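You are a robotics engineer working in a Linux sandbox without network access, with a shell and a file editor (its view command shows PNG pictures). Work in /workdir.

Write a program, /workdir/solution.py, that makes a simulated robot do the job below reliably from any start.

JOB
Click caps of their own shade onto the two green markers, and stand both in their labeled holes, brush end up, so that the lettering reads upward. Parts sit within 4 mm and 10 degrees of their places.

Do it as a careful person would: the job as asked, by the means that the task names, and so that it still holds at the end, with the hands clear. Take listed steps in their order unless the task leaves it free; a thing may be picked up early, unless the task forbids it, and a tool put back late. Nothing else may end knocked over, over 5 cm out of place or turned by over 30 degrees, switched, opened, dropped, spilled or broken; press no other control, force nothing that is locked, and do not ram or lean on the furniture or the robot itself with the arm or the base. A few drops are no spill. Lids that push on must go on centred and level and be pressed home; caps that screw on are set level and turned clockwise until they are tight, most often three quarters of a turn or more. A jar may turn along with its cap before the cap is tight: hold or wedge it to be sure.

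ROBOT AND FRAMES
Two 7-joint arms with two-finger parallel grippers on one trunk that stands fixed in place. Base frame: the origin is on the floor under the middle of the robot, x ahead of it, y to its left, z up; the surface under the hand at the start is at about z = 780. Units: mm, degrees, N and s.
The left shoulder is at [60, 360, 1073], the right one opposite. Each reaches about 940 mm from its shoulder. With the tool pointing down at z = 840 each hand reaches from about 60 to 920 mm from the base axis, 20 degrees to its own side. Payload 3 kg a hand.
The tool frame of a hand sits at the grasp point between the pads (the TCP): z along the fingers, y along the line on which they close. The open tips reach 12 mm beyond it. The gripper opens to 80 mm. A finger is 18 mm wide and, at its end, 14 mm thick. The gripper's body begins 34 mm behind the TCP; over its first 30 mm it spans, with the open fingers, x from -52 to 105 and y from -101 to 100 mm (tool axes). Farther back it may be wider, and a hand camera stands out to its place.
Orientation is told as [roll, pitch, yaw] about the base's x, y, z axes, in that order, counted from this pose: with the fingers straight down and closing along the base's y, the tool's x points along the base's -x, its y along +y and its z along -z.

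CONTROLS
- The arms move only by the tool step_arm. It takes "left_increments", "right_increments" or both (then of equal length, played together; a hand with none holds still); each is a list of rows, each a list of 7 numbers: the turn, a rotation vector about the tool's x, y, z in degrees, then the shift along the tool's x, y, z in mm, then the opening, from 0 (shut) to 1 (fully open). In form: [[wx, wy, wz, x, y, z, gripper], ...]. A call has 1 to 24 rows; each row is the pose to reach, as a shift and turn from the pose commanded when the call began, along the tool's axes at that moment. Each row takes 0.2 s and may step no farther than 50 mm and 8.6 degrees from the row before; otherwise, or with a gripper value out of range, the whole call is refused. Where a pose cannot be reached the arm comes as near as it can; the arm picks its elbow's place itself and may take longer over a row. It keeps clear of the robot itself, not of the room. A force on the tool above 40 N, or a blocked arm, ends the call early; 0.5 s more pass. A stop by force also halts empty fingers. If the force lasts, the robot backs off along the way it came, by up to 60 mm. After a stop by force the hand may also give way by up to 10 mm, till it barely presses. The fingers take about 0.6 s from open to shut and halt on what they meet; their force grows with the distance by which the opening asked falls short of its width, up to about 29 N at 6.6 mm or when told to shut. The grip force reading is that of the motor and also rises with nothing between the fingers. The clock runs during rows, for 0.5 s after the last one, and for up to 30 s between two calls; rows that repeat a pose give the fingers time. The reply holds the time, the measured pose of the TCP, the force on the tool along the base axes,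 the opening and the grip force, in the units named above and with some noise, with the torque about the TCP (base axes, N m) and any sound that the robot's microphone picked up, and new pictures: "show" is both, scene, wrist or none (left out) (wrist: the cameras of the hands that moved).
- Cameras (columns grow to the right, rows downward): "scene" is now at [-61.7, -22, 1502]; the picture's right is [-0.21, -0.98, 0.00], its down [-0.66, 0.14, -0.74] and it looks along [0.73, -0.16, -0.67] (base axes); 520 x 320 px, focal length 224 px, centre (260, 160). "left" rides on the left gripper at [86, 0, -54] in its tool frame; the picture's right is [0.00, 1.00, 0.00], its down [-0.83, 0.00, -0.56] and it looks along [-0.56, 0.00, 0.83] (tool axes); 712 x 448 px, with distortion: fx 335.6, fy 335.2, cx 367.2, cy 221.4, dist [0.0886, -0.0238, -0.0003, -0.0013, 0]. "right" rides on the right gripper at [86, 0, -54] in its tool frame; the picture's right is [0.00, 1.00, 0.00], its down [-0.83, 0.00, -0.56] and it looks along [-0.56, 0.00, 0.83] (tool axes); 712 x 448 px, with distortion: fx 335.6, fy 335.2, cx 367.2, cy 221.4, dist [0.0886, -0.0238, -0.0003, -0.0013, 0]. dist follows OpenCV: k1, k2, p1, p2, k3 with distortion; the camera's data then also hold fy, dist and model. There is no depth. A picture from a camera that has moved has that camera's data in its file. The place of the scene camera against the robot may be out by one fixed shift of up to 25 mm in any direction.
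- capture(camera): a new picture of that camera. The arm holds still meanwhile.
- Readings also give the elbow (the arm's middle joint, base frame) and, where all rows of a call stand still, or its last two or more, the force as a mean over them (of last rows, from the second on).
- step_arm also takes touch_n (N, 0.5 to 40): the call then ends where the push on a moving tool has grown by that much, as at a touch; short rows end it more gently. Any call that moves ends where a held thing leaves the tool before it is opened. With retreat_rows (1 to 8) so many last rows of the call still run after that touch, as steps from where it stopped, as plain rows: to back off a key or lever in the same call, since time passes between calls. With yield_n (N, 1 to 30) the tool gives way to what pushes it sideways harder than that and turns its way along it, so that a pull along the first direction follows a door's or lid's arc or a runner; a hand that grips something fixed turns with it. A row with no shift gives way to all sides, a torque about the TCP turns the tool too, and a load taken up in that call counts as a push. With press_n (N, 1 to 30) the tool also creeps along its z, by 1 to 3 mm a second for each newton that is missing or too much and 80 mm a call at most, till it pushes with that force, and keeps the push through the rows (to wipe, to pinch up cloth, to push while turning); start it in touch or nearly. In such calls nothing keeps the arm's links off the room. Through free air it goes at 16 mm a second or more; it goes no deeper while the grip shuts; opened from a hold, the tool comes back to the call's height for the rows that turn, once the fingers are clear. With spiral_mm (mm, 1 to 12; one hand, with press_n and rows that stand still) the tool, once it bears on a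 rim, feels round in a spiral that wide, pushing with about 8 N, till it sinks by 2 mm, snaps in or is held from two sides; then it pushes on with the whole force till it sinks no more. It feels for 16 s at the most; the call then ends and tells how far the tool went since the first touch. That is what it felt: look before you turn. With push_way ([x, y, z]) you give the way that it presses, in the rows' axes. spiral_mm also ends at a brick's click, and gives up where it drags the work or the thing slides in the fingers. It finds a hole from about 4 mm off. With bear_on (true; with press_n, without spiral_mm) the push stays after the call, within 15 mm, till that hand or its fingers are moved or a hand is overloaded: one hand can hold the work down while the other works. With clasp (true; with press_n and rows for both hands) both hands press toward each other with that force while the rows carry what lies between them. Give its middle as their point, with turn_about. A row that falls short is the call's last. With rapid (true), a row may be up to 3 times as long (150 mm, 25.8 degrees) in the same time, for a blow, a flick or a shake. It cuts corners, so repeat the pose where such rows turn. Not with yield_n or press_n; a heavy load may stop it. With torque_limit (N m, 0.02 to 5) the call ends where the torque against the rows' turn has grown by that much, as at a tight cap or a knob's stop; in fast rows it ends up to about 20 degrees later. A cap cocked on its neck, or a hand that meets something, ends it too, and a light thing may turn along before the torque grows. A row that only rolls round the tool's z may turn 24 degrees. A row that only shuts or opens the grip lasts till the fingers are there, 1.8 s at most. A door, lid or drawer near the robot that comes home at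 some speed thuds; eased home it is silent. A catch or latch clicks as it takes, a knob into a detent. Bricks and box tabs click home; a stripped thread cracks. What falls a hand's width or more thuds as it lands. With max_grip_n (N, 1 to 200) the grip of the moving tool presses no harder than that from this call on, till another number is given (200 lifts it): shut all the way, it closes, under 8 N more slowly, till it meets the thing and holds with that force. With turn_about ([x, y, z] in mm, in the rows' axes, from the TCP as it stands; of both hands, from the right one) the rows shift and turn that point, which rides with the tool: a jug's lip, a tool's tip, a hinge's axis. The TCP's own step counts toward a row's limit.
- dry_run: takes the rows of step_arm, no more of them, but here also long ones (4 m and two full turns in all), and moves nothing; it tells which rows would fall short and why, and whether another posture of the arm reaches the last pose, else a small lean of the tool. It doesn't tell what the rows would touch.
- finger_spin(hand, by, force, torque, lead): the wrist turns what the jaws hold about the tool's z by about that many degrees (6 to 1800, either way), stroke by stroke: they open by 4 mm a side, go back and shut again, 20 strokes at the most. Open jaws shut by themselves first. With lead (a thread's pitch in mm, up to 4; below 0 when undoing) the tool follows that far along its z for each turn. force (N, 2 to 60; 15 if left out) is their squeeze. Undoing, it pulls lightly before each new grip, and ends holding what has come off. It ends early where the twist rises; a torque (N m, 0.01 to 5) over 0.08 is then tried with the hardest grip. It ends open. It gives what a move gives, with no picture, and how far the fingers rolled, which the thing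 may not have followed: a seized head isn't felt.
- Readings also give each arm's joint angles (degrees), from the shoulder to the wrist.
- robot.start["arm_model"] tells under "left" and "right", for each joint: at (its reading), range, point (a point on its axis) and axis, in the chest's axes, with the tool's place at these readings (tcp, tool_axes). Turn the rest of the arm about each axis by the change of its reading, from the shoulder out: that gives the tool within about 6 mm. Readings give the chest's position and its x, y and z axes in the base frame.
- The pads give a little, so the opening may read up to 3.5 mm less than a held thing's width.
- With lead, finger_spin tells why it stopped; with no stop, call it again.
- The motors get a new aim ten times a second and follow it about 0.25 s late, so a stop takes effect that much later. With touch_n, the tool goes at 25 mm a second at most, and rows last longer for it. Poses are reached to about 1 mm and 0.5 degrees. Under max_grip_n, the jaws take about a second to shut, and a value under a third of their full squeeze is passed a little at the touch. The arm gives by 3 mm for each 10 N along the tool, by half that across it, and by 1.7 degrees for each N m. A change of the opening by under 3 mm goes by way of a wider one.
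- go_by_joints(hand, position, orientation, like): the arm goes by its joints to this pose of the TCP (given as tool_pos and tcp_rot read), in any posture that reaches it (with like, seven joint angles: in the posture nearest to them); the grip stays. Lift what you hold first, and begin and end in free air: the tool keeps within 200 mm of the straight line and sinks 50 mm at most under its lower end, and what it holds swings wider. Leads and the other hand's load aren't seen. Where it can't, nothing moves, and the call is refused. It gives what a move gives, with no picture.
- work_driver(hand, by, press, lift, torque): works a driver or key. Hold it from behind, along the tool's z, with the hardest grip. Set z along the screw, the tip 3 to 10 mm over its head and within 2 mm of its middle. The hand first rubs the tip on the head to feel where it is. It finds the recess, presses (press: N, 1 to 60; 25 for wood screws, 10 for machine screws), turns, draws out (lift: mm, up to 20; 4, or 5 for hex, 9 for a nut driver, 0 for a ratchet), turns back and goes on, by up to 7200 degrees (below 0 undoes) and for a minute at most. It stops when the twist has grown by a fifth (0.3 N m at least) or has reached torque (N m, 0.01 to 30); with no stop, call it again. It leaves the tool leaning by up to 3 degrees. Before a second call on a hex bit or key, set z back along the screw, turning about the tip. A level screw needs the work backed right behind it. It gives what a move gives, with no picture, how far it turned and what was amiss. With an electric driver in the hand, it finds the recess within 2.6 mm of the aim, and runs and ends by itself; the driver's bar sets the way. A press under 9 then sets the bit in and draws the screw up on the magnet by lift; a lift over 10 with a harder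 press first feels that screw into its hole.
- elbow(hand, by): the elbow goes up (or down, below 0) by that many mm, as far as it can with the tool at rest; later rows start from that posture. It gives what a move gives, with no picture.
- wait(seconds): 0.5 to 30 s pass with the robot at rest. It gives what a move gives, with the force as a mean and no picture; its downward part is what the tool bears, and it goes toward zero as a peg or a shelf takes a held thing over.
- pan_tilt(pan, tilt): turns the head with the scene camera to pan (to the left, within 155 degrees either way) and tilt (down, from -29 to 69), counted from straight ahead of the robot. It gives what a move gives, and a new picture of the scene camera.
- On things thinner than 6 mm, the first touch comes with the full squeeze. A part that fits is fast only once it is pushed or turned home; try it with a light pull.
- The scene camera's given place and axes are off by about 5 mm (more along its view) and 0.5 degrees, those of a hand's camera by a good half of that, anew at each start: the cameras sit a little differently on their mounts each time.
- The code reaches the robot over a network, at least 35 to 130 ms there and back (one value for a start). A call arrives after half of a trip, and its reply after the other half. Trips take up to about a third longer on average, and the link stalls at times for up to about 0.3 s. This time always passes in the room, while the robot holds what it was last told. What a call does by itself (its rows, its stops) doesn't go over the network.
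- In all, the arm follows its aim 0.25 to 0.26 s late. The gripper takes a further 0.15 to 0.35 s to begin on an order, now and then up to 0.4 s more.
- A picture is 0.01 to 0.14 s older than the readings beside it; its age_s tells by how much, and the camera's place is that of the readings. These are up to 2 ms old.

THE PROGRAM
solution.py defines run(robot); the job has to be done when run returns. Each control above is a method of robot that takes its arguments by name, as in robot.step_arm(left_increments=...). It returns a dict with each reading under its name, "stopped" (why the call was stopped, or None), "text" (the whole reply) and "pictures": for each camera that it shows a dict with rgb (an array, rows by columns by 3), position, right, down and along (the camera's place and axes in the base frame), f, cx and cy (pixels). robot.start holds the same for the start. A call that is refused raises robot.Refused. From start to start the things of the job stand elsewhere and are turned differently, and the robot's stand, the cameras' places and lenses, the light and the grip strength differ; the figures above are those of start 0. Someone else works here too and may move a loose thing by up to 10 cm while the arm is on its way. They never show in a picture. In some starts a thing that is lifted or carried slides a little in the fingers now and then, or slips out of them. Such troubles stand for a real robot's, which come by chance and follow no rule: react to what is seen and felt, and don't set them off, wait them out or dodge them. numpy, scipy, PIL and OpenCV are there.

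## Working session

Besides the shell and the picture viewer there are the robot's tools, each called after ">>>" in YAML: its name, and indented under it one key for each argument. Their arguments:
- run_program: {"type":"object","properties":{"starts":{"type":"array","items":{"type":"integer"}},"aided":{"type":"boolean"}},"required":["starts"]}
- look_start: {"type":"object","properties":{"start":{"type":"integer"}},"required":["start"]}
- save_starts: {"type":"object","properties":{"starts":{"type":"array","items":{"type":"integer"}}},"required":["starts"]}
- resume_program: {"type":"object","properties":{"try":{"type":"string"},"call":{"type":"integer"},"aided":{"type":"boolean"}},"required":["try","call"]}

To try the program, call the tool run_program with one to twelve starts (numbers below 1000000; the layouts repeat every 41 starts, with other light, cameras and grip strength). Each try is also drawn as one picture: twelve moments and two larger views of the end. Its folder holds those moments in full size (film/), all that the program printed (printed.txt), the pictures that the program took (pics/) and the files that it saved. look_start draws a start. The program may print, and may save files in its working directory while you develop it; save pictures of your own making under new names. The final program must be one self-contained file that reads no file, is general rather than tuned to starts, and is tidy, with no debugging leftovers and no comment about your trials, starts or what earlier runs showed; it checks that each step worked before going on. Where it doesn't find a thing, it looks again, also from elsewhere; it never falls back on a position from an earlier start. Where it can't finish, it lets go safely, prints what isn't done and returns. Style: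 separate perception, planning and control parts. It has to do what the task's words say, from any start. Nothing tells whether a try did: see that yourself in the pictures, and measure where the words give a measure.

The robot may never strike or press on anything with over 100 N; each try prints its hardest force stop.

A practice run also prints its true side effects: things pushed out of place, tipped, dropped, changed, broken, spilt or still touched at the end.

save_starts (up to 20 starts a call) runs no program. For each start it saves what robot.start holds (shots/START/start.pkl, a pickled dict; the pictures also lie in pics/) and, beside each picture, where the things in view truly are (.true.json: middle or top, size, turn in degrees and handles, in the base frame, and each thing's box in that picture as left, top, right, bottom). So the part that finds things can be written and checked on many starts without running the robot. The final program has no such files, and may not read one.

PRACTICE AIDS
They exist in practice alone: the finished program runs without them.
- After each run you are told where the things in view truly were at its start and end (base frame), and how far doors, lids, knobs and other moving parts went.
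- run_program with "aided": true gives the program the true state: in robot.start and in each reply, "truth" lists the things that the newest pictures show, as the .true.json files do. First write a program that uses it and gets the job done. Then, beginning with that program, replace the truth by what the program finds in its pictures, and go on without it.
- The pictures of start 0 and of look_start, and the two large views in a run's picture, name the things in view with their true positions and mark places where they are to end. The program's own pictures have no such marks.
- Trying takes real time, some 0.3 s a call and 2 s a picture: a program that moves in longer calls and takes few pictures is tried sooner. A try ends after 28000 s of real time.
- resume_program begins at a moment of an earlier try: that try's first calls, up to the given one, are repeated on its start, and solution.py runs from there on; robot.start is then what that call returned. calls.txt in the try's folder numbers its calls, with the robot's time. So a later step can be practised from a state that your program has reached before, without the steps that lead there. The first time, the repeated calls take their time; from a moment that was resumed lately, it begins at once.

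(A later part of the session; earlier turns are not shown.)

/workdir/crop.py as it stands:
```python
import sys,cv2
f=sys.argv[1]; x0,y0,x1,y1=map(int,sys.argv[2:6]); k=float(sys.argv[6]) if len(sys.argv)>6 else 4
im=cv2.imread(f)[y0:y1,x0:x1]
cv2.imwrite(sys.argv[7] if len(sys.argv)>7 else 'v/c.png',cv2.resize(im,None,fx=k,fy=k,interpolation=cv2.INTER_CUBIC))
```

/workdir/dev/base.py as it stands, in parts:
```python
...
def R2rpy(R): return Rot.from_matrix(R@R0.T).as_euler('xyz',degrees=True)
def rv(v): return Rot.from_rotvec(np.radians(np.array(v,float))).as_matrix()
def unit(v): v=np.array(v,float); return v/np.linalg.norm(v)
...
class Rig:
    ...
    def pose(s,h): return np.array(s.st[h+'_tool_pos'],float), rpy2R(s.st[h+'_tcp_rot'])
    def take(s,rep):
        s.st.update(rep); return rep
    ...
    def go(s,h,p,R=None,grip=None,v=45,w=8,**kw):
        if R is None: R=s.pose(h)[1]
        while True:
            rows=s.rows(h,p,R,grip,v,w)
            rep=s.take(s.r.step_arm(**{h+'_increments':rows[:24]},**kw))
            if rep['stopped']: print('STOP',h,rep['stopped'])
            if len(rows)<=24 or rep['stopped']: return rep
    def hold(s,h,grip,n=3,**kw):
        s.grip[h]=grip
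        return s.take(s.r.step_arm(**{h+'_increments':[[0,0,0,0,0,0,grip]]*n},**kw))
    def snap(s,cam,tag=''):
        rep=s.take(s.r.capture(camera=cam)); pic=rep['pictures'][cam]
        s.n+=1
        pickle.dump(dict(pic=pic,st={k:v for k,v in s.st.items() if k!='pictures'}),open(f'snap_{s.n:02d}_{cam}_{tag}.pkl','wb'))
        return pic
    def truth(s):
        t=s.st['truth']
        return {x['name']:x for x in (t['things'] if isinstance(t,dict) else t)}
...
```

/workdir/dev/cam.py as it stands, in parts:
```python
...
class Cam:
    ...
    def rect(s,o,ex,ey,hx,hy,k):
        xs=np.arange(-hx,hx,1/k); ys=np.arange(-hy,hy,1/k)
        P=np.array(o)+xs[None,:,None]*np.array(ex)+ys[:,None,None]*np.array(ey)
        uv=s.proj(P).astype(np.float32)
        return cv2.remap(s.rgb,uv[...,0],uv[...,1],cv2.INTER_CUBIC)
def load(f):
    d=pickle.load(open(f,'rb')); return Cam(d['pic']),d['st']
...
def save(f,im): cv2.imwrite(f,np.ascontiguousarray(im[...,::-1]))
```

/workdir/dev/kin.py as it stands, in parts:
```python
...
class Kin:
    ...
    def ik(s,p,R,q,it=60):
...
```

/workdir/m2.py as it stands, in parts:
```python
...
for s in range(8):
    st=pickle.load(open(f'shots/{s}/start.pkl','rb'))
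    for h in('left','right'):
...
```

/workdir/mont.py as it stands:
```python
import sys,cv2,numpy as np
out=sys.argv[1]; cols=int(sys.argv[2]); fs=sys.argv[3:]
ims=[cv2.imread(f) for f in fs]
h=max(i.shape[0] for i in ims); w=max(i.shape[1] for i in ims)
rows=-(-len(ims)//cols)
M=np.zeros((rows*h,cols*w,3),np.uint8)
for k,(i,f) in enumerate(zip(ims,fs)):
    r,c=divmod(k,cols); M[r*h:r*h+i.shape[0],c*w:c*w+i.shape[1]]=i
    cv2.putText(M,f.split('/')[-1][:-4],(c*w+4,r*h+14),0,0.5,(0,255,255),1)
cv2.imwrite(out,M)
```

View /workdir/v/a.png

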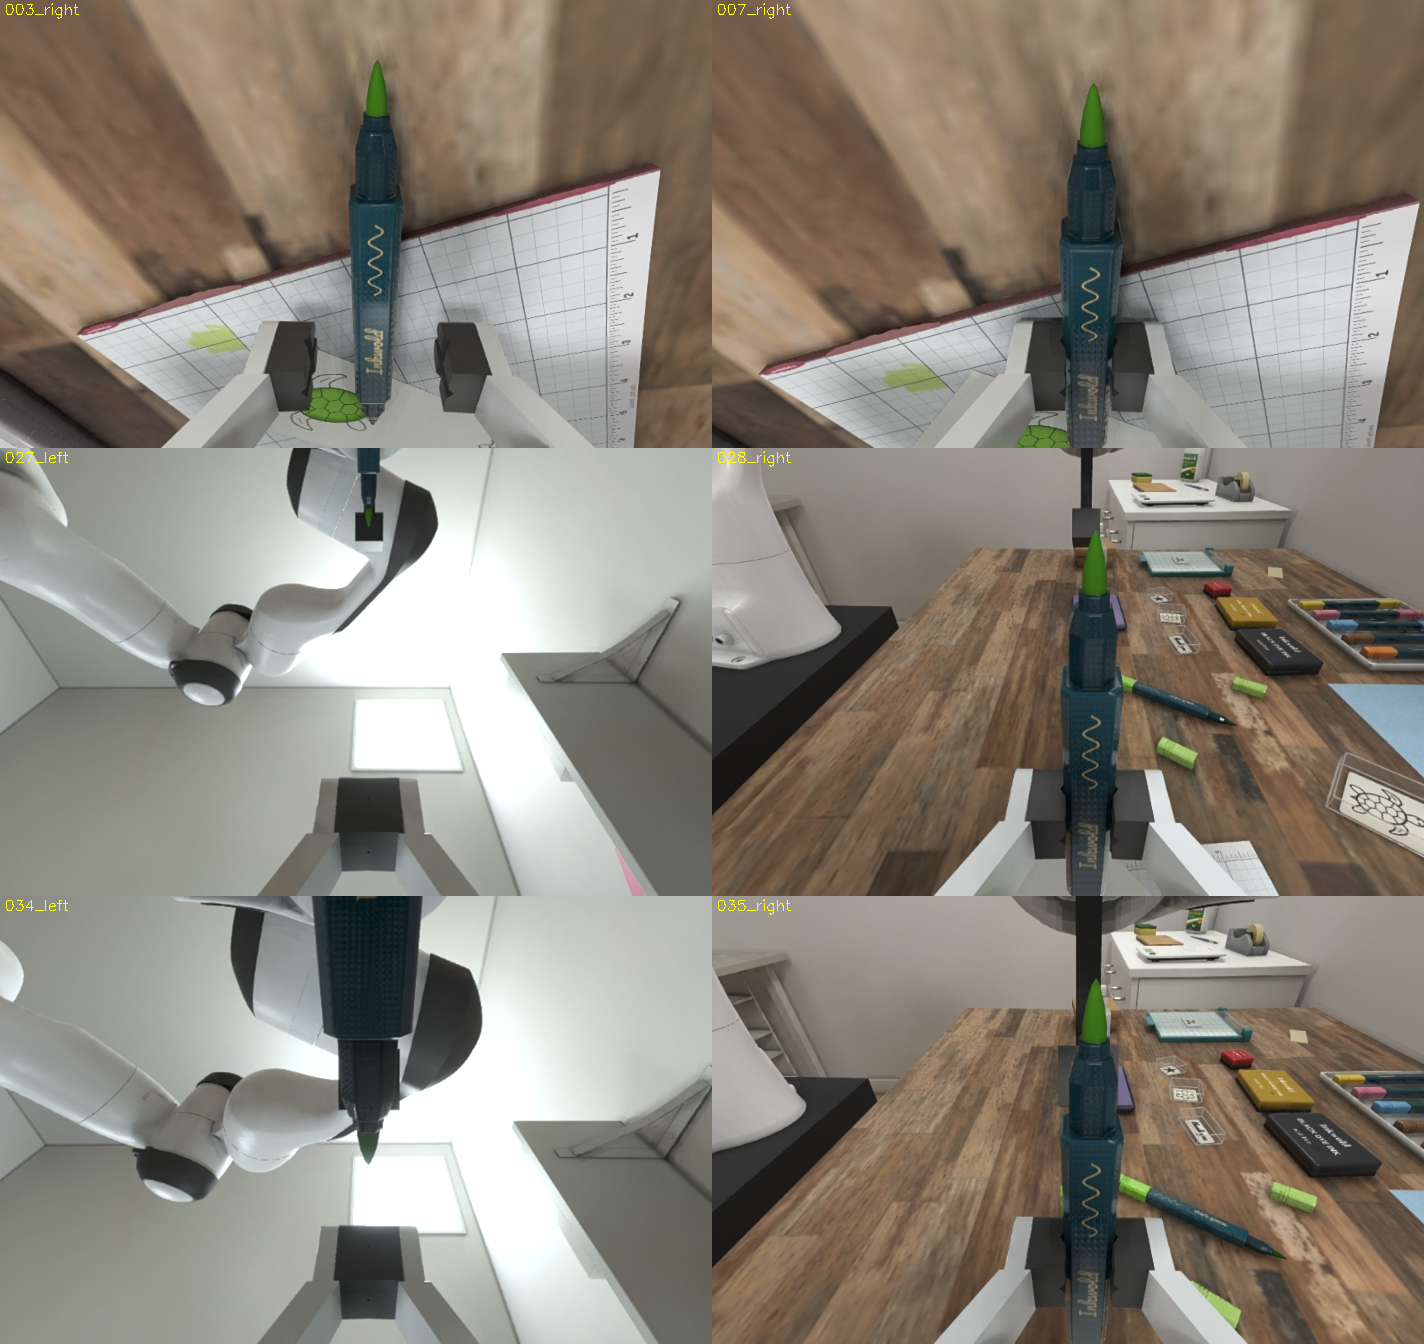

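```bash
cd /workdir; cat > dev/util.py <<'E'
import warnings; warnings.filterwarnings('ignore')
def fr(x,z): x=unit(x);z=unit(z); return np.c_[x,np.cross(z,x),z]
def dirv(a): a=np.radians(a); return np.array([np.cos(a),np.sin(a),0])
def short(g,h,tag=''):
    s=g.st; extra=[l for l in s['text'].split('\n') if not l.startswith(('clock','left','right','chest','head'))]
    print(tag,h,s['clock'],s[h+'_tool_pos'],s[h+'_tcp_rot'],'F',s[h+'_contact_force'],'T',s[h+'_torque'],'w',s[h+'_grip_width'],s[h+'_grasp_force'],s['stopped'],extra)
def jgo(g,h,p,R):
    k=Kin(g.r.start,h); best=None
    for q7 in(-170,-90,0,80):
        q,e,m,el=k.ik(np.array(p,float),R,[10,20,5,120,0,60,q7])
        sc=e-min(m,30)*.1+abs(q[2])*.02
        if best is None or sc<best[0]: best=(sc,q,e)
    print('jgo',h,np.round(best[1]),best[2])
    g.take(g.r.go_by_joints(hand=h,position=list(map(float,p)),orientation=list(map(float,R2rpy(R))),like=list(map(float,best[1]))))
def exact(g,h,p,R,**kw):
    g.go(h,p,R,**kw)
    for i in range(2):
        a,B=g.pose(h)
        if np.linalg.norm(a-p)>0.4 or np.degrees(Rot.from_matrix(B.T@R).magnitude())>0.3: g.go(h,p,R)
E
cat > dev/e3.py <<'E'
def run(robot):
    g=Rig(robot); T=g.truth()
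    C=lambda n:np.array(T[n]['centre'])
    m=T['light green marker']; d=dirv(m['yaw']+90); p=C('light green marker')-14*d; p[2]=797.5
    R=fr(d,[0,0,-1])
    g.go('right',p+[0,0,80],R,grip=0.45); exact(g,'right',p+[0,0,15],R); g.go('right',p,R,touch_n=4)
    g.hold('right',0,5); short(g,'right')
    g.go('right',p+[0,0,200],R); short(g,'right')
    m=T['light green brush tip cap']; d=dirv(m['yaw']-90); p=C('light green brush tip cap')-6*d; p[2]=793.5
    R=fr(d,[0,0,-1])
    g.hold('left',0.45,1)
    jgo(g,'left',p+[0,0,200],R); exact(g,'left',p+[0,0,15],R); g.snap('left','pre'); g.go('left',p-[0,0,5],R,touch_n=4); short(g,'left')
    print(g.st['text'])
    g.go('left',p,R); short(g,'left')
    g.hold('left',0,5); short(g,'left'); g.snap('left','held0')
    g.go('left',p+[0,0,200],R); short(g,'left');g.snap('left','held1')
    g.go('left',[550,200,1050]); g.go('right',[550,-200,1000])
    RA=fr([0,0,1],[0,1,0]); RB=fr([0,0,-1],[0,-1,0])
    jgo(g,'right',[550,-100,950],RA); jgo(g,'left',[550,100,1060],RB)
    exact(g,'right',np.array([550,-7,950]),RA); exact(g,'left',np.array([550,7,1055]),RB); short(g,'left'); short(g,'right')
    g.snap('left','near');g.snap('right','near')
E
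cat dev/base.py dev/kin.py dev/util.py dev/e3.py > solution.py
```

```text
(no output)
```

>>> run_program:
  starts: [1]
  aided: true

```text
start 1: the program ran to its end; ended at 43 s after 30 calls; force stops 0; side effects: marker light is still touched; marker light/cap is still touched; picture: runs/006_start1/film.png
truly, at the start (base frame, mm): light green marker middle [586.0, -204.0, 790.0], turned 166.0 degrees; dark green marker middle [663.0, 141.0, 786.0], turned -123.0 degrees; light green brush tip cap middle [640.0, 70.0, 787.0], turned 54.0 degrees; light green fine tip cap middle [749.0, 174.0, 787.0], turned 57.0 degrees; dark green brush tip cap middle [536.0, 152.0, 797.0], turned -87.0 degrees; wooden marker stand middle [560.0, 262.0, 803.0], turned -90.0 degrees; spray button middle [580.0, 525.0, 892.0], slid to -0.0 (shut 0.0, open 6.0); stamp scrubber middle [575.0, 390.0, 786.0], turned -88.0 degrees; grid paper pad middle [592.0, -114.0, 782.0], turned -83.0 degrees; square punch lever middle [804.0, -350.0, 833.0], turned to -0.0 degrees (shut 0.0, open 20.0); turtle card strip middle [582.0, -82.0, 784.0]; white card panel middle [598.0, -345.0, 780.0]; dark green fine tip cap middle [598.0, 182.0, 787.0], turned 57.0 degrees; stamp cleaner spray middle [580.0, 525.0, 830.0], turned -90.0 degrees; turtle stamp case lid middle [839.0, -129.0, 794.0], turned to -0.0 degrees (shut 0.0, open 178.0); square punch middle [805.0, -350.0, 803.0], turned -90.0 degrees
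truly, at the end (base frame, mm): light green marker middle [550.0, 0.0, 963.0], turned 0.0 degrees; dark green marker middle [663.0, 141.0, 786.0], turned -123.0 degrees; light green brush tip cap middle [550.0, 0.0, 1050.0], turned -180.0 degrees; light green fine tip cap middle [749.0, 174.0, 787.0], turned 57.0 degrees; dark green brush tip cap middle [536.0, 152.0, 797.0], turned -87.0 degrees; turtle card strip middle [582.0, -82.0, 784.0]; grid paper pad middle [592.0, -114.0, 782.0], turned -83.0 degrees; dark green fine tip cap middle [598.0, 182.0, 787.0], turned 57.0 degrees; turtle stamp middle [794.0, 21.0, 789.0], turned -40.0 degrees; wooden marker stand middle [560.0, 262.0, 803.0], turned -90.0 degrees; turtle stamp case lid middle [839.0, -129.0, 794.0], turned to -0.0 degrees (shut 0.0, open 178.0); thanks stamp middle [695.0, 285.0, 789.0], turned -82.0 degrees; white card panel middle [598.0, -345.0, 780.0]; black ink pad lid middle [815.0, 255.0, 794.0], turned -86.0 degrees; black ink pad middle [815.0, 255.0, 787.0], turned -86.0 degrees; blue card blank middle [922.0, 85.0, 780.0]
truly, parts that move: spray button slides from 0 (shut) to 6 (open) mm: -0 at the start, -0 to -0 on the way, -0 at the end; square punch lever turns from 0 (shut) to 20 (open) degrees: -0 at the start, -0 to -0 on the way, -0 at the end; turtle stamp case lid turns from 0 (shut) to 178 (open) degrees: -0 at the start, -0 to -0 on the way, -0 at the end
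F [-0.7, -1.2, 0.3] T [0.03, 0.01, -0.01] w 12.5 42.9 None []
 right 10.1 [590.0, -190.8, 998.2] [0.0, 0.1, 76.0] F [-0.1, -0.3, -1.2] T [0.01, 0.0, 0.01] w 12.5 42.5 None []
jgo left [ -27.   40.   66.  100.  -40.   67. -166.] 4.1247192586668607e-13
STOP left stopped in row 1 (left hand): the force on the tool changed by as much as was asked; the commanded pose now lies on the row's line, as far along as the tool got
 left 21.8 [634.5, 74.0, 792.6] [0.0, 0.3, 144.0] F [0.0, 0.3, -0.4] T [0.01, 0.01, -0.04] w 36.1 0.1 stopped in row 1 (left hand): the force on the tool changed by as much as was asked; the commanded pose now lies on the row's line, as far along as the tool got ["stopped in row 1 (left hand): the force on the tool changed by as much as was asked; the commanded pose now lies on the row's line, as far along as the tool got"]
clock: 21.8
left_tool_pos: [634.5, 74.0, 792.6]
left_tcp_rot: [0.0, 0.3, 144.0]
left_contact_force: [0.0, 0.3, -0.4]
left_torque: [0.01, 0.01, -0.04]
left_grip_width: 36.1
left_grasp_force: 0.1
left_joint angles: [-17.0, 54.8, 48.5, 101.8, -53.7, 49.3, -158.6]
left_elbow: [355.0, 385.3, 1212.3]
right_tool_pos: [590.1, -190.6, 998.1]
right_tcp_rot: [0.0, 0.1, 76.0]
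right_contact_force: [0.3, -0.2, -0.3]
right_torque: [-0.04, -0.01, -0.02]
right_grip_width: 12.5
right_grasp_force: 43.2
right_joint angles: [3.3, 6.4, 14.7, 122.1, -2.2, 51.7, -56.7]
right_elbow: [174.3, -332.0, 1376.4]
left joints allow a turn about the tool's z of: [50.0, -340.0]
chest position: [-0.1, 0.1, 1073.1]
chest axes: [[1.0, 0.0, 0.0], [0.0, 1.0, 0.0], [0.0, 0.0, 1.0]]
head pan, tilt: [4.4, 44.7]
stopped in row 1 (left hand): the force on the tool changed by as much as was asked; the commanded pose now lies on the row's line, as far along as the tool got
 left 22.6 [635.7, 73.0, 793.4] [0.0, -0.4, 144.0] F [0.9, -0.1, -0.1] T [0.01, 0.02, 0.02] w 36.1 0.1 None []
 left 24.6 [635.7, 72.9, 793.4] [0.0, -0.4, 144.0] F [0.0, 0.0, 0.0] T [0.0, -0.04, 0.02] w 13.0 43.5 None []
 left 26.3 [634.5, 73.0, 989.7] [-0.2, 0.1, 143.9] F [0.4, -0.3, -0.4] T [-0.03, 0.01, 0.02] w 13.0 42.6 None []
jgo right [ -6.  24.  13. 129.  93.  82.  27.] 5.747822893000509e-13
jgo left [  -6.    9.   13.  132.   94.   84. -141.] 1.7763342384719647e-13
 left 42.6 [550.2, 6.9, 1054.9] [-163.1, -89.8, 73.2] F [-0.1, -0.1, -0.1] T [-0.02, 0.02, -0.03] w 13.0 42.8 None []
 right 42.6 [550.4, -7.5, 950.2] [87.9, 89.6, -2.5] F [0.5, -0.1, -0.6] T [0.0, 0.0, -0.03] w 12.5 43.2 None []
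```

```bash
cd /workdir; P=runs/006_start1/pics; ls $P | grep png | tr '\n' ' '; tail -3 runs/006_start1/calls.txt; python3 mont.py v/a.png 2 $(ls $P/*.png | grep -v 000_ | sed -n '1p;3p;4p;5p')
cat > dev/e4.py <<'E'
def run(robot):
    g=Rig(robot)
    p,R=g.pose('left')
    for k in range(16):
        rep=g.take(robot.step_arm(left_increments=[[0,0,0,2.0,0,0,0]]*3)); short(g,'left',k); print('     R',rep['right_contact_force'],rep['right_tool_pos'])
        if k in(5,9,15): g.snap('left'); g.snap('right')
        if rep['stopped']: break
    for k in range(3):
        rep=g.take(robot.step_arm(left_increments=[[0,0,0,-3.0,0,0,0]]*3)); short(g,'left',k); print('     R',rep['right_contact_force'],rep['right_tool_pos'])
E
cat dev/base.py dev/kin.py dev/util.py dev/e4.py > solution.py
```

```text
000_left.png 000_right.png 000_scene.png 016_left.png 021_left.png 023_left.png 036_left.png 037_right.png 28 42.6 s step_arm
29 42.7 s capture
30 42.8 s capture
```

View /workdir/v/a.png

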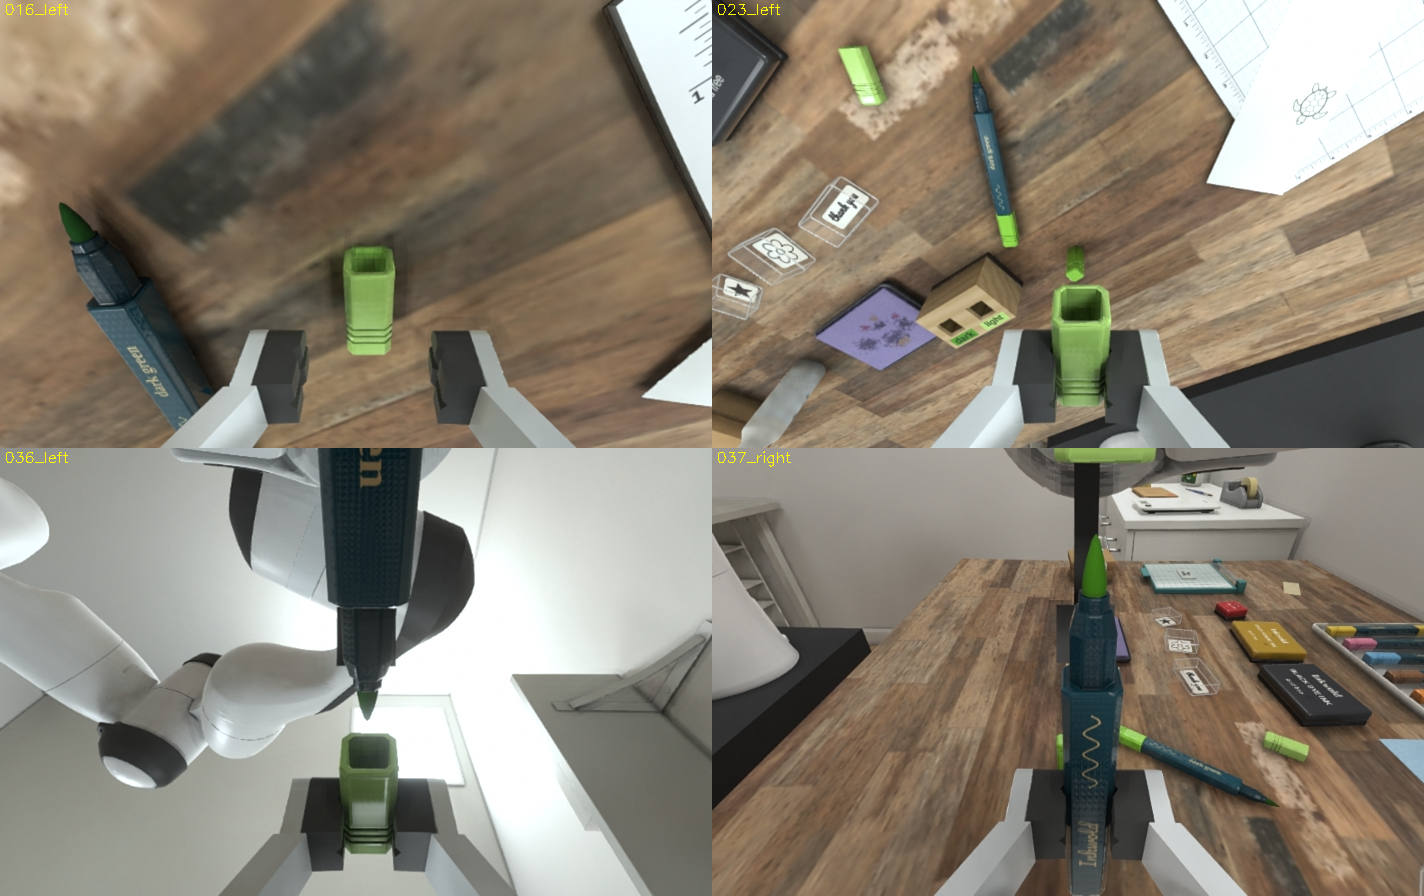

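```bash
cd /workdir; sed -i 's/range(16)/range(24)/; s/(5,9,15)/(8,16,23)/' dev/e4.py; cat dev/base.py dev/kin.py dev/util.py dev/e4.py > solution.py
```

```text
(no output)
```

>>> resume_program:
  try: "runs/006_start1"
  call: 30
  aided: true

```text
start 1: the program ran to its end; ended at 77 s after 33 calls; force stops 0; side effects: marker light is still touched; marker light/cap is still touched; picture: runs/007_start1/film.png
truly, at the start (base frame, mm): light green marker middle [586.0, -204.0, 790.0], turned 166.0 degrees; dark green marker middle [663.0, 141.0, 786.0], turned -123.0 degrees; light green brush tip cap middle [640.0, 70.0, 787.0], turned 54.0 degrees; light green fine tip cap middle [749.0, 174.0, 787.0], turned 57.0 degrees; dark green brush tip cap middle [536.0, 152.0, 797.0], turned -87.0 degrees; wooden marker stand middle [560.0, 262.0, 803.0], turned -90.0 degrees; spray button middle [580.0, 525.0, 892.0], slid to -0.0 (shut 0.0, open 6.0); stamp scrubber middle [575.0, 390.0, 786.0], turned -88.0 degrees; grid paper pad middle [592.0, -114.0, 782.0], turned -83.0 degrees; square punch lever middle [804.0, -350.0, 833.0], turned to -0.0 degrees (shut 0.0, open 20.0); turtle card strip middle [582.0, -82.0, 784.0]; white card panel middle [598.0, -345.0, 780.0]; dark green fine tip cap middle [598.0, 182.0, 787.0], turned 57.0 degrees; stamp cleaner spray middle [580.0, 525.0, 830.0], turned -90.0 degrees; turtle stamp case lid middle [839.0, -129.0, 794.0], turned to -0.0 degrees (shut 0.0, open 178.0); square punch middle [805.0, -350.0, 803.0], turned -90.0 degrees
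truly, at the end (base frame, mm): light green marker middle [550.0, 0.0, 964.0], turned 0.0 degrees; dark green marker middle [663.0, 141.0, 786.0], turned -123.0 degrees; light green brush tip cap middle [550.0, 0.0, 1010.0], turned -180.0 degrees; light green fine tip cap middle [749.0, 174.0, 787.0], turned 57.0 degrees; dark green brush tip cap middle [536.0, 152.0, 797.0], turned -87.0 degrees; turtle card strip middle [582.0, -82.0, 784.0]; grid paper pad middle [592.0, -114.0, 782.0], turned -83.0 degrees; dark green fine tip cap middle [598.0, 182.0, 787.0], turned 57.0 degrees; turtle stamp middle [794.0, 21.0, 789.0], turned -40.0 degrees; wooden marker stand middle [560.0, 262.0, 803.0], turned -90.0 degrees; turtle stamp case lid middle [839.0, -129.0, 794.0], turned to -0.0 degrees (shut 0.0, open 178.0); thanks stamp middle [695.0, 285.0, 789.0], turned -82.0 degrees; white card panel middle [598.0, -345.0, 780.0]; black ink pad lid middle [815.0, 255.0, 794.0], turned -86.0 degrees; black ink pad middle [815.0, 255.0, 787.0], turned -86.0 degrees; blue card blank middle [922.0, 85.0, 780.0]
truly, parts that move: spray button slides from 0 (shut) to 6 (open) mm: -0 at the start, -0 to -0 on the way, -0 at the end; square punch lever turns from 0 (shut) to 20 (open) degrees: -0 at the start, -0 to -0 on the way, -0 at the end; turtle stamp case lid turns from 0 (shut) to 178 (open) degrees: -0 at the start, -0 to -0 on the way, -0 at the end
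one []
     R [-0.1, 0.0, 0.4] [550.6, -7.7, 950.1]
12 left 59.7 [550.1, 5.7, 1030.7] [-73.0, -89.8, -16.9] F [-1.0, 0.0, -0.5] T [0.0, 0.0, 0.01] w 13.1 42.9 None []
     R [0.6, 0.1, 0.9] [550.6, -7.7, 950.1]
13 left 60.9 [550.2, 5.7, 1028.5] [-70.7, -89.8, -19.2] F [-0.3, 0.5, -0.2] T [0.0, -0.01, -0.01] w 13.1 43.2 None []
     R [0.6, -0.1, 0.3] [550.6, -7.8, 950.1]
14 left 62.1 [550.2, 6.0, 1026.8] [-69.0, -89.8, -20.9] F [1.1, 0.4, 0.7] T [0.02, -0.01, 0.02] w 13.1 43.3 None []
     R [0.5, -0.4, -1.4] [550.6, -7.8, 949.9]
15 left 63.3 [550.2, 6.5, 1024.6] [-70.0, -89.8, -19.9] F [-0.5, 0.6, 0.0] T [0.0, 0.02, 0.0] w 13.1 43.5 None []
     R [-1.1, 0.5, -0.3] [550.7, -7.7, 950.2]
16 left 64.5 [550.2, 6.3, 1022.3] [-71.1, -89.8, -18.7] F [0.7, 1.1, -0.1] T [0.0, -0.01, 0.0] w 13.1 42.7 None []
     R [-0.8, 0.5, -0.7] [550.6, -7.7, 950.1]
17 left 65.9 [550.3, 6.5, 1020.3] [-72.0, -89.8, -17.9] F [0.3, -0.2, -0.4] T [0.01, 0.0, -0.03] w 13.1 42.6 None []
     R [-0.5, 0.2, 0.4] [550.6, -7.7, 950.1]
18 left 67.0 [550.4, 6.6, 1018.3] [-72.0, -89.8, -17.8] F [-0.9, 0.2, 0.3] T [-0.03, 0.03, -0.03] w 13.1 43.1 None []
     R [0.4, -1.0, 0.6] [550.6, -7.7, 950.1]
19 left 68.2 [550.1, 6.6, 1017.1] [-73.5, -89.8, -16.4] F [-0.7, -0.7, 0.0] T [-0.02, 0.01, 0.01] w 13.1 42.8 None []
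     R [0.1, -0.7, -0.9] [550.6, -7.7, 950.1]
20 left 69.4 [550.3, 6.3, 1015.4] [-99.6, -89.9, 9.7] F [-0.6, -0.1, 3.6] T [-0.03, 0.06, 0.0] w 13.1 42.8 None []
     R [-0.4, -0.1, -3.7] [550.3, -7.8, 949.3]
21 left 70.6 [550.6, 6.7, 1014.4] [-143.4, -89.9, 53.5] F [-0.9, 0.5, 5.2] T [-0.05, -0.02, 0.0] w 13.1 42.8 None ['heard: snap']
     R [0.6, -1.8, -4.6] [550.4, -7.9, 949.1]
22 left 71.8 [550.7, 6.6, 1013.7] [-162.3, -89.8, 72.4] F [-1.7, 1.4, 9.2] T [-0.07, 0.04, -0.01] w 13.1 42.7 None []
     R [1.6, -1.0, -10.3] [550.7, -8.2, 948.4]
23 left 73.0 [550.8, 6.3, 1012.9] [-166.8, -89.7, 76.8] F [-0.7, 0.9, 11.8] T [-0.06, 0.06, -0.02] w 13.1 42.7 None []
     R [2.1, -2.0, -11.3] [550.7, -8.2, 947.8]
0 left 74.4 [550.4, 6.9, 1014.4] [-164.2, -89.8, 74.3] F [-0.3, 2.1, 6.6] T [-0.08, 0.03, 0.0] w 13.1 42.8 None []
     R [1.3, -1.3, -6.9] [550.5, -7.8, 949.0]
1 left 75.6 [550.0, 7.0, 1015.2] [-155.8, -90.0, 66.0] F [1.4, -0.3, 2.2] T [-0.05, -0.09, 0.01] w 13.1 43.6 None []
     R [-1.3, 0.1, -1.9] [550.0, -7.7, 949.9]
2 left 76.8 [550.4, 6.4, 1016.4] [-6.9, -89.9, -83.0] F [0.9, 1.8, -3.4] T [0.04, -0.11, 0.04] w 13.1 43.1 None []
     R [-2.4, -1.5, 3.0] [550.5, -8.0, 950.8]
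```

```bash
cd /workdir; cat > dev/e5.py <<'E'
def run(robot):
    g=Rig(robot)
    p0,R=g.pose('left'); mouth=np.array([550,0,1032.5])
    for off,ang in [((0,1.5),0),((0,2.5),0),((0,3.5),0),((2.5,0),0),((3.5,0),0),((0,0),(3,0,0)),((0,0),(6,0,0)),((0,0),(0,0,5)),((0,0),(0,0,10)),((0,5),0),((0,7),0)]:
        Q=rv(ang) if ang else np.eye(3)
        p=mouth+Q@(p0-mouth)+[*off,0]
        exact(g,'left',p,Q@R)
        print('--',off,ang)
        out=[]
        for k in range(5):
            d=(Q@R).T@[0,0,-7.0]
            rep=g.take(robot.step_arm(left_increments=[[0,0,0,*map(float,d*f),0] for f in (.5,1,1)],touch_n=12))
            out.append((round(1055-rep['left_tool_pos'][2],1),rep['left_contact_force'],'STOP' if rep['stopped'] else ''))
            if rep['stopped']: break
        print(out)
        g.go('left',p,Q@R,v=15)
        rep=g.take(robot.capture(camera='scene')); T=g.truth()
        print([(T[n]['centre'],T[n]['tilt']) for n in('light green marker','light green brush tip cap') if n in T])
E
cat dev/base.py dev/kin.py dev/util.py dev/e5.py > solution.py
```

```text
(no output)
```

>>> resume_program:
  try: "runs/006_start1"
  call: 30
  aided: true

```text
start 1: the program ran to its end; ended at 150 s after 109 calls; force stops 0; side effects: marker light is still touched; marker light/cap is still touched; picture: runs/008_start1/film.png
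truly, at the start (base frame, mm): light green marker middle [586.0, -204.0, 790.0], turned 166.0 degrees; dark green marker middle [663.0, 141.0, 786.0], turned -123.0 degrees; light green brush tip cap middle [640.0, 70.0, 787.0], turned 54.0 degrees; light green fine tip cap middle [749.0, 174.0, 787.0], turned 57.0 degrees; dark green brush tip cap middle [536.0, 152.0, 797.0], turned -87.0 degrees; wooden marker stand middle [560.0, 262.0, 803.0], turned -90.0 degrees; spray button middle [580.0, 525.0, 892.0], slid to -0.0 (shut 0.0, open 6.0); stamp scrubber middle [575.0, 390.0, 786.0], turned -88.0 degrees; grid paper pad middle [592.0, -114.0, 782.0], turned -83.0 degrees; square punch lever middle [804.0, -350.0, 833.0], turned to -0.0 degrees (shut 0.0, open 20.0); turtle card strip middle [582.0, -82.0, 784.0]; white card panel middle [598.0, -345.0, 780.0]; dark green fine tip cap middle [598.0, 182.0, 787.0], turned 57.0 degrees; stamp cleaner spray middle [580.0, 525.0, 830.0], turned -90.0 degrees; turtle stamp case lid middle [839.0, -129.0, 794.0], turned to -0.0 degrees (shut 0.0, open 178.0); square punch middle [805.0, -350.0, 803.0], turned -90.0 degrees
truly, at the end (base frame, mm): light green marker middle [550.0, 0.0, 955.0], turned 0.0 degrees; dark green marker middle [663.0, 141.0, 786.0], turned -123.0 degrees; light green brush tip cap middle [550.0, 8.0, 1047.0], turned -180.0 degrees; light green fine tip cap middle [749.0, 174.0, 787.0], turned 57.0 degrees; dark green brush tip cap middle [536.0, 152.0, 797.0], turned -87.0 degrees; turtle card strip middle [582.0, -82.0, 784.0]; grid paper pad middle [592.0, -114.0, 782.0], turned -83.0 degrees; dark green fine tip cap middle [598.0, 182.0, 787.0], turned 57.0 degrees; turtle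 stamp middle [794.0, 21.0, 789.0], turned -40.0 degrees; wooden marker stand middle [560.0, 262.0, 803.0], turned -90.0 degrees; turtle stamp case lid middle [839.0, -129.0, 794.0], turned to -0.0 degrees (shut 0.0, open 178.0); thanks stamp middle [695.0, 285.0, 789.0], turned -82.0 degrees; white card panel middle [598.0, -345.0, 780.0]; black ink pad lid middle [815.0, 255.0, 794.0], turned -86.0 degrees; black ink pad middle [815.0, 255.0, 787.0], turned -86.0 degrees; blue card blank middle [922.0, 85.0, 780.0]
truly, parts that move: spray button slides from 0 (shut) to 6 (open) mm: -0 at the start, -0 to -0 on the way, -0 at the end; square punch lever turns from 0 (shut) to 20 (open) degrees: -0 at the start, -0 to -0 on the way, -0 at the end; turtle stamp case lid turns from 0 (shut) to 178 (open) degrees: -0 at the start, -0 to -0 on the way, -0 at the end
-- (0, 1.5) 0
[(6.4, [-0.1, 0.1, 0.0], ''), (14.0, [-0.3, -0.1, -0.6], ''), (19.8, [-0.9, -0.9, 0.1], ''), (27.0, [0.4, -0.2, -0.2], ''), (34.2, [1.1, -0.6, 0.5], '')]
[([550.0, 0.0, 963.0], 0), ([550.0, 1.0, 1049.0], 0)]
-- (0, 2.5) 0
[(6.6, [0.3, -0.3, -0.2], ''), (13.0, [-0.5, 0.0, 0.8], ''), (20.3, [0.4, -0.4, -0.9], ''), (28.1, [-0.2, -0.6, 1.1], ''), (35.5, [-0.2, -0.9, -0.4], '')]
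[([550.0, 0.0, 963.0], 0), ([551.0, 3.0, 1050.0], 0)]
-- (0, 3.5) 0
[(6.5, [-0.1, -0.1, -0.1], ''), (13.9, [0.0, -1.1, 0.0], ''), (20.2, [0.1, 1.0, 0.7], ''), (23.3, [-1.2, 0.4, 9.6], ''), (24.8, [-0.7, 0.5, 3.9], 'STOP')]
[([550.0, 0.0, 958.0], 0), ([550.0, 3.0, 1048.0], 0)]
-- (2.5, 0) 0
[(6.6, [-0.4, 0.3, -0.6], ''), (13.1, [0.6, -0.3, 0.0], ''), (21.0, [0.4, 0.2, 0.4], ''), (27.6, [0.0, 0.0, 0.1], ''), (33.7, [-2.3, -0.4, 2.5], '')]
[([550.0, 0.0, 958.0], 0), ([553.0, 1.0, 1048.0], 1)]
-- (3.5, 0) 0
[(5.8, [-0.1, -0.2, -0.3], ''), (12.8, [0.6, 0.0, 0.4], ''), (19.8, [-0.4, 0.4, -0.2], ''), (26.2, [-0.7, 0.0, -0.7], ''), (33.3, [-2.5, 0.3, 3.8], '')]
[([550.0, 0.0, 958.0], 0), ([554.0, 0.0, 1049.0], 0)]
-- (0, 0) (3, 0, 0)
[(5.5, [0.1, 0.4, -0.5], ''), (11.6, [0.5, -0.1, -0.5], ''), (19.2, [-0.2, 0.6, -0.4], ''), (25.6, [0.2, -0.5, 0.0], ''), (33.0, [-0.4, 0.1, 0.1], '')]
[([550.0, 0.0, 958.0], 0), ([550.0, -2.0, 1049.0], 3)]
-- (0, 0) (6, 0, 0)
[(5.6, [0.2, 0.2, -1.0], ''), (13.1, [-0.5, 0.2, -0.1], ''), (19.3, [-0.4, 0.1, 0.1], ''), (26.6, [0.4, 0.2, -0.4], ''), (33.3, [-0.3, 0.4, -0.2], '')]
[([550.0, 0.0, 958.0], 0), ([550.0, -2.0, 1050.0], 6)]
-- (0, 0) (0, 0, 5)
[(6.7, [-0.3, -0.1, 0.0], ''), (13.0, [-1.0, -0.4, -0.9], ''), (20.1, [-0.1, -0.3, -0.1], ''), (27.4, [-0.1, 0.3, -0.1], ''), (33.7, [0.7, -0.4, -0.3], '')]
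[([550.0, 0.0, 958.0], 0), ([550.0, 0.0, 1050.0], 0)]
-- (0, 0) (0, 0, 10)
[(5.3, [-0.4, -0.1, 0.6], ''), (13.0, [-0.4, 0.1, -0.1], ''), (19.8, [-0.8, 0.2, -0.6], ''), (27.1, [0.4, -0.4, -1.0], ''), (34.1, [0.3, -0.3, 0.5], '')]
[([550.0, 0.0, 958.0], 0), ([550.0, -1.0, 1050.0], 0)]
-- (0, 5) 0
[(5.7, [0.4, 0.0, 0.2], ''), (13.3, [-0.6, -0.7, -0.9], ''), (19.5, [-0.5, 0.2, 0.0], ''), (26.2, [-1.4, 0.9, 2.3], ''), (28.2, [0.5, -0.6, 2.7], 'STOP')]
[([550.0, -1.0, 955.0], 1), ([549.0, 5.0, 1047.0], 0)]
-- (0, 7) 0
[(5.7, [-0.1, -0.1, 0.1], ''), (13.0, [-0.1, -0.2, -0.8], ''), (19.3, [0.5, -1.2, 2.7], ''), (27.3, [-0.1, -0.1, 0.6], ''), (31.0, [-1.0, 2.4, 9.7], '')]
[([550.0, 0.0, 955.0], 0), ([550.0, 8.0, 1047.0], 1)]
```

```bash
cd /workdir; cut -c1-330 runs/008_start1/printed.txt | grep -v ^STOP
```

```text
-- (0, 1.5) 0
[(6.4, [-0.1, 0.1, 0.0], ''), (14.0, [-0.3, -0.1, -0.6], ''), (19.8, [-0.9, -0.9, 0.1], ''), (27.0, [0.4, -0.2, -0.2], ''), (34.2, [1.1, -0.6, 0.5], '')]
[([550.0, 0.0, 963.0], 0), ([550.0, 1.0, 1049.0], 0)]
-- (0, 2.5) 0
[(6.6, [0.3, -0.3, -0.2], ''), (13.0, [-0.5, 0.0, 0.8], ''), (20.3, [0.4, -0.4, -0.9], ''), (28.1, [-0.2, -0.6, 1.1], ''), (35.5, [-0.2, -0.9, -0.4], '')]
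[([550.0, 0.0, 963.0], 0), ([551.0, 3.0, 1050.0], 0)]
-- (0, 3.5) 0
[(6.5, [-0.1, -0.1, -0.1], ''), (13.9, [0.0, -1.1, 0.0], ''), (20.2, [0.1, 1.0, 0.7], ''), (23.3, [-1.2, 0.4, 9.6], ''), (24.8, [-0.7, 0.5, 3.9], 'STOP')]
[([550.0, 0.0, 958.0], 0), ([550.0, 3.0, 1048.0], 0)]
-- (2.5, 0) 0
[(6.6, [-0.4, 0.3, -0.6], ''), (13.1, [0.6, -0.3, 0.0], ''), (21.0, [0.4, 0.2, 0.4], ''), (27.6, [0.0, 0.0, 0.1], ''), (33.7, [-2.3, -0.4, 2.5], '')]
[([550.0, 0.0, 958.0], 0), ([553.0, 1.0, 1048.0], 1)]
-- (3.5, 0) 0
[(5.8, [-0.1, -0.2, -0.3], ''), (12.8, [0.6, 0.0, 0.4], ''), (19.8, [-0.4, 0.4, -0.2], ''), (26.2, [-0.7, 0.0, -0.7], ''), (33.3, [-2.5, 0.3, 3.8], '')]
[([550.0, 0.0, 958.0], 0), ([554.0, 0.0, 1049.0], 0)]
-- (0, 0) (3, 0, 0)
[(5.5, [0.1, 0.4, -0.5], ''), (11.6, [0.5, -0.1, -0.5], ''), (19.2, [-0.2, 0.6, -0.4], ''), (25.6, [0.2, -0.5, 0.0], ''), (33.0, [-0.4, 0.1, 0.1], '')]
[([550.0, 0.0, 958.0], 0), ([550.0, -2.0, 1049.0], 3)]
-- (0, 0) (6, 0, 0)
[(5.6, [0.2, 0.2, -1.0], ''), (13.1, [-0.5, 0.2, -0.1], ''), (19.3, [-0.4, 0.1, 0.1], ''), (26.6, [0.4, 0.2, -0.4], ''), (33.3, [-0.3, 0.4, -0.2], '')]
[([550.0, 0.0, 958.0], 0), ([550.0, -2.0, 1050.0], 6)]
-- (0, 0) (0, 0, 5)
[(6.7, [-0.3, -0.1, 0.0], ''), (13.0, [-1.0, -0.4, -0.9], ''), (20.1, [-0.1, -0.3, -0.1], ''), (27.4, [-0.1, 0.3, -0.1], ''), (33.7, [0.7, -0.4, -0.3], '')]
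[([550.0, 0.0, 958.0], 0), ([550.0, 0.0, 1050.0], 0)]
-- (0, 0) (0, 0, 10)
[(5.3, [-0.4, -0.1, 0.6], ''), (13.0, [-0.4, 0.1, -0.1], ''), (19.8, [-0.8, 0.2, -0.6], ''), (27.1, [0.4, -0.4, -1.0], ''), (34.1, [0.3, -0.3, 0.5], '')]
[([550.0, 0.0, 958.0], 0), ([550.0, -1.0, 1050.0], 0)]
-- (0, 5) 0
[(5.7, [0.4, 0.0, 0.2], ''), (13.3, [-0.6, -0.7, -0.9], ''), (19.5, [-0.5, 0.2, 0.0], ''), (26.2, [-1.4, 0.9, 2.3], ''), (28.2, [0.5, -0.6, 2.7], 'STOP')]
[([550.0, -1.0, 955.0], 1), ([549.0, 5.0, 1047.0], 0)]
-- (0, 7) 0
[(5.7, [-0.1, -0.1, 0.1], ''), (13.0, [-0.1, -0.2, -0.8], ''), (19.3, [0.5, -1.2, 2.7], ''), (27.3, [-0.1, -0.1, 0.6], ''), (31.0, [-1.0, 2.4, 9.7], '')]
[([550.0, 0.0, 955.0], 0), ([550.0, 8.0, 1047.0], 1)]
```

```bash
cd /workdir; cat > m4.py <<'E'
import sys; sys.path.insert(0,'dev')
from cam import *
ims=[]
for s in (0,9,29,25):
    st=pickle.load(open(f'shots/{s}/start.pkl','rb'))
    c=Cam(st['pictures']['scene'])
    im=c.rect([600,0,780],[0,-1,0],[-1,0,0],700,500,0.5)
    for x in range(100,1101,100):
        r=int((600-x+500)*.5); cv2.line(im,(0,r),(700,r),(255,255,0),1); cv2.putText(im,str(x),(2,r-2),0,0.4,(255,255,0))
    ims.append(im)
save('v/a.png',np.vstack([np.hstack(ims[:2]),np.hstack(ims[2:])]))
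E
python3 m4.py; python3 crop.py runs/005_start1/pics/003_right.png 200 300 560 448 4 v/b1.png;  python3 crop.py runs/005_start1/pics/027_left.png 190 300 550 448 4 v/b2.png; python3 mont.py v/b.png 1 v/b1.png v/b2.png
```

```text
(no output)
```

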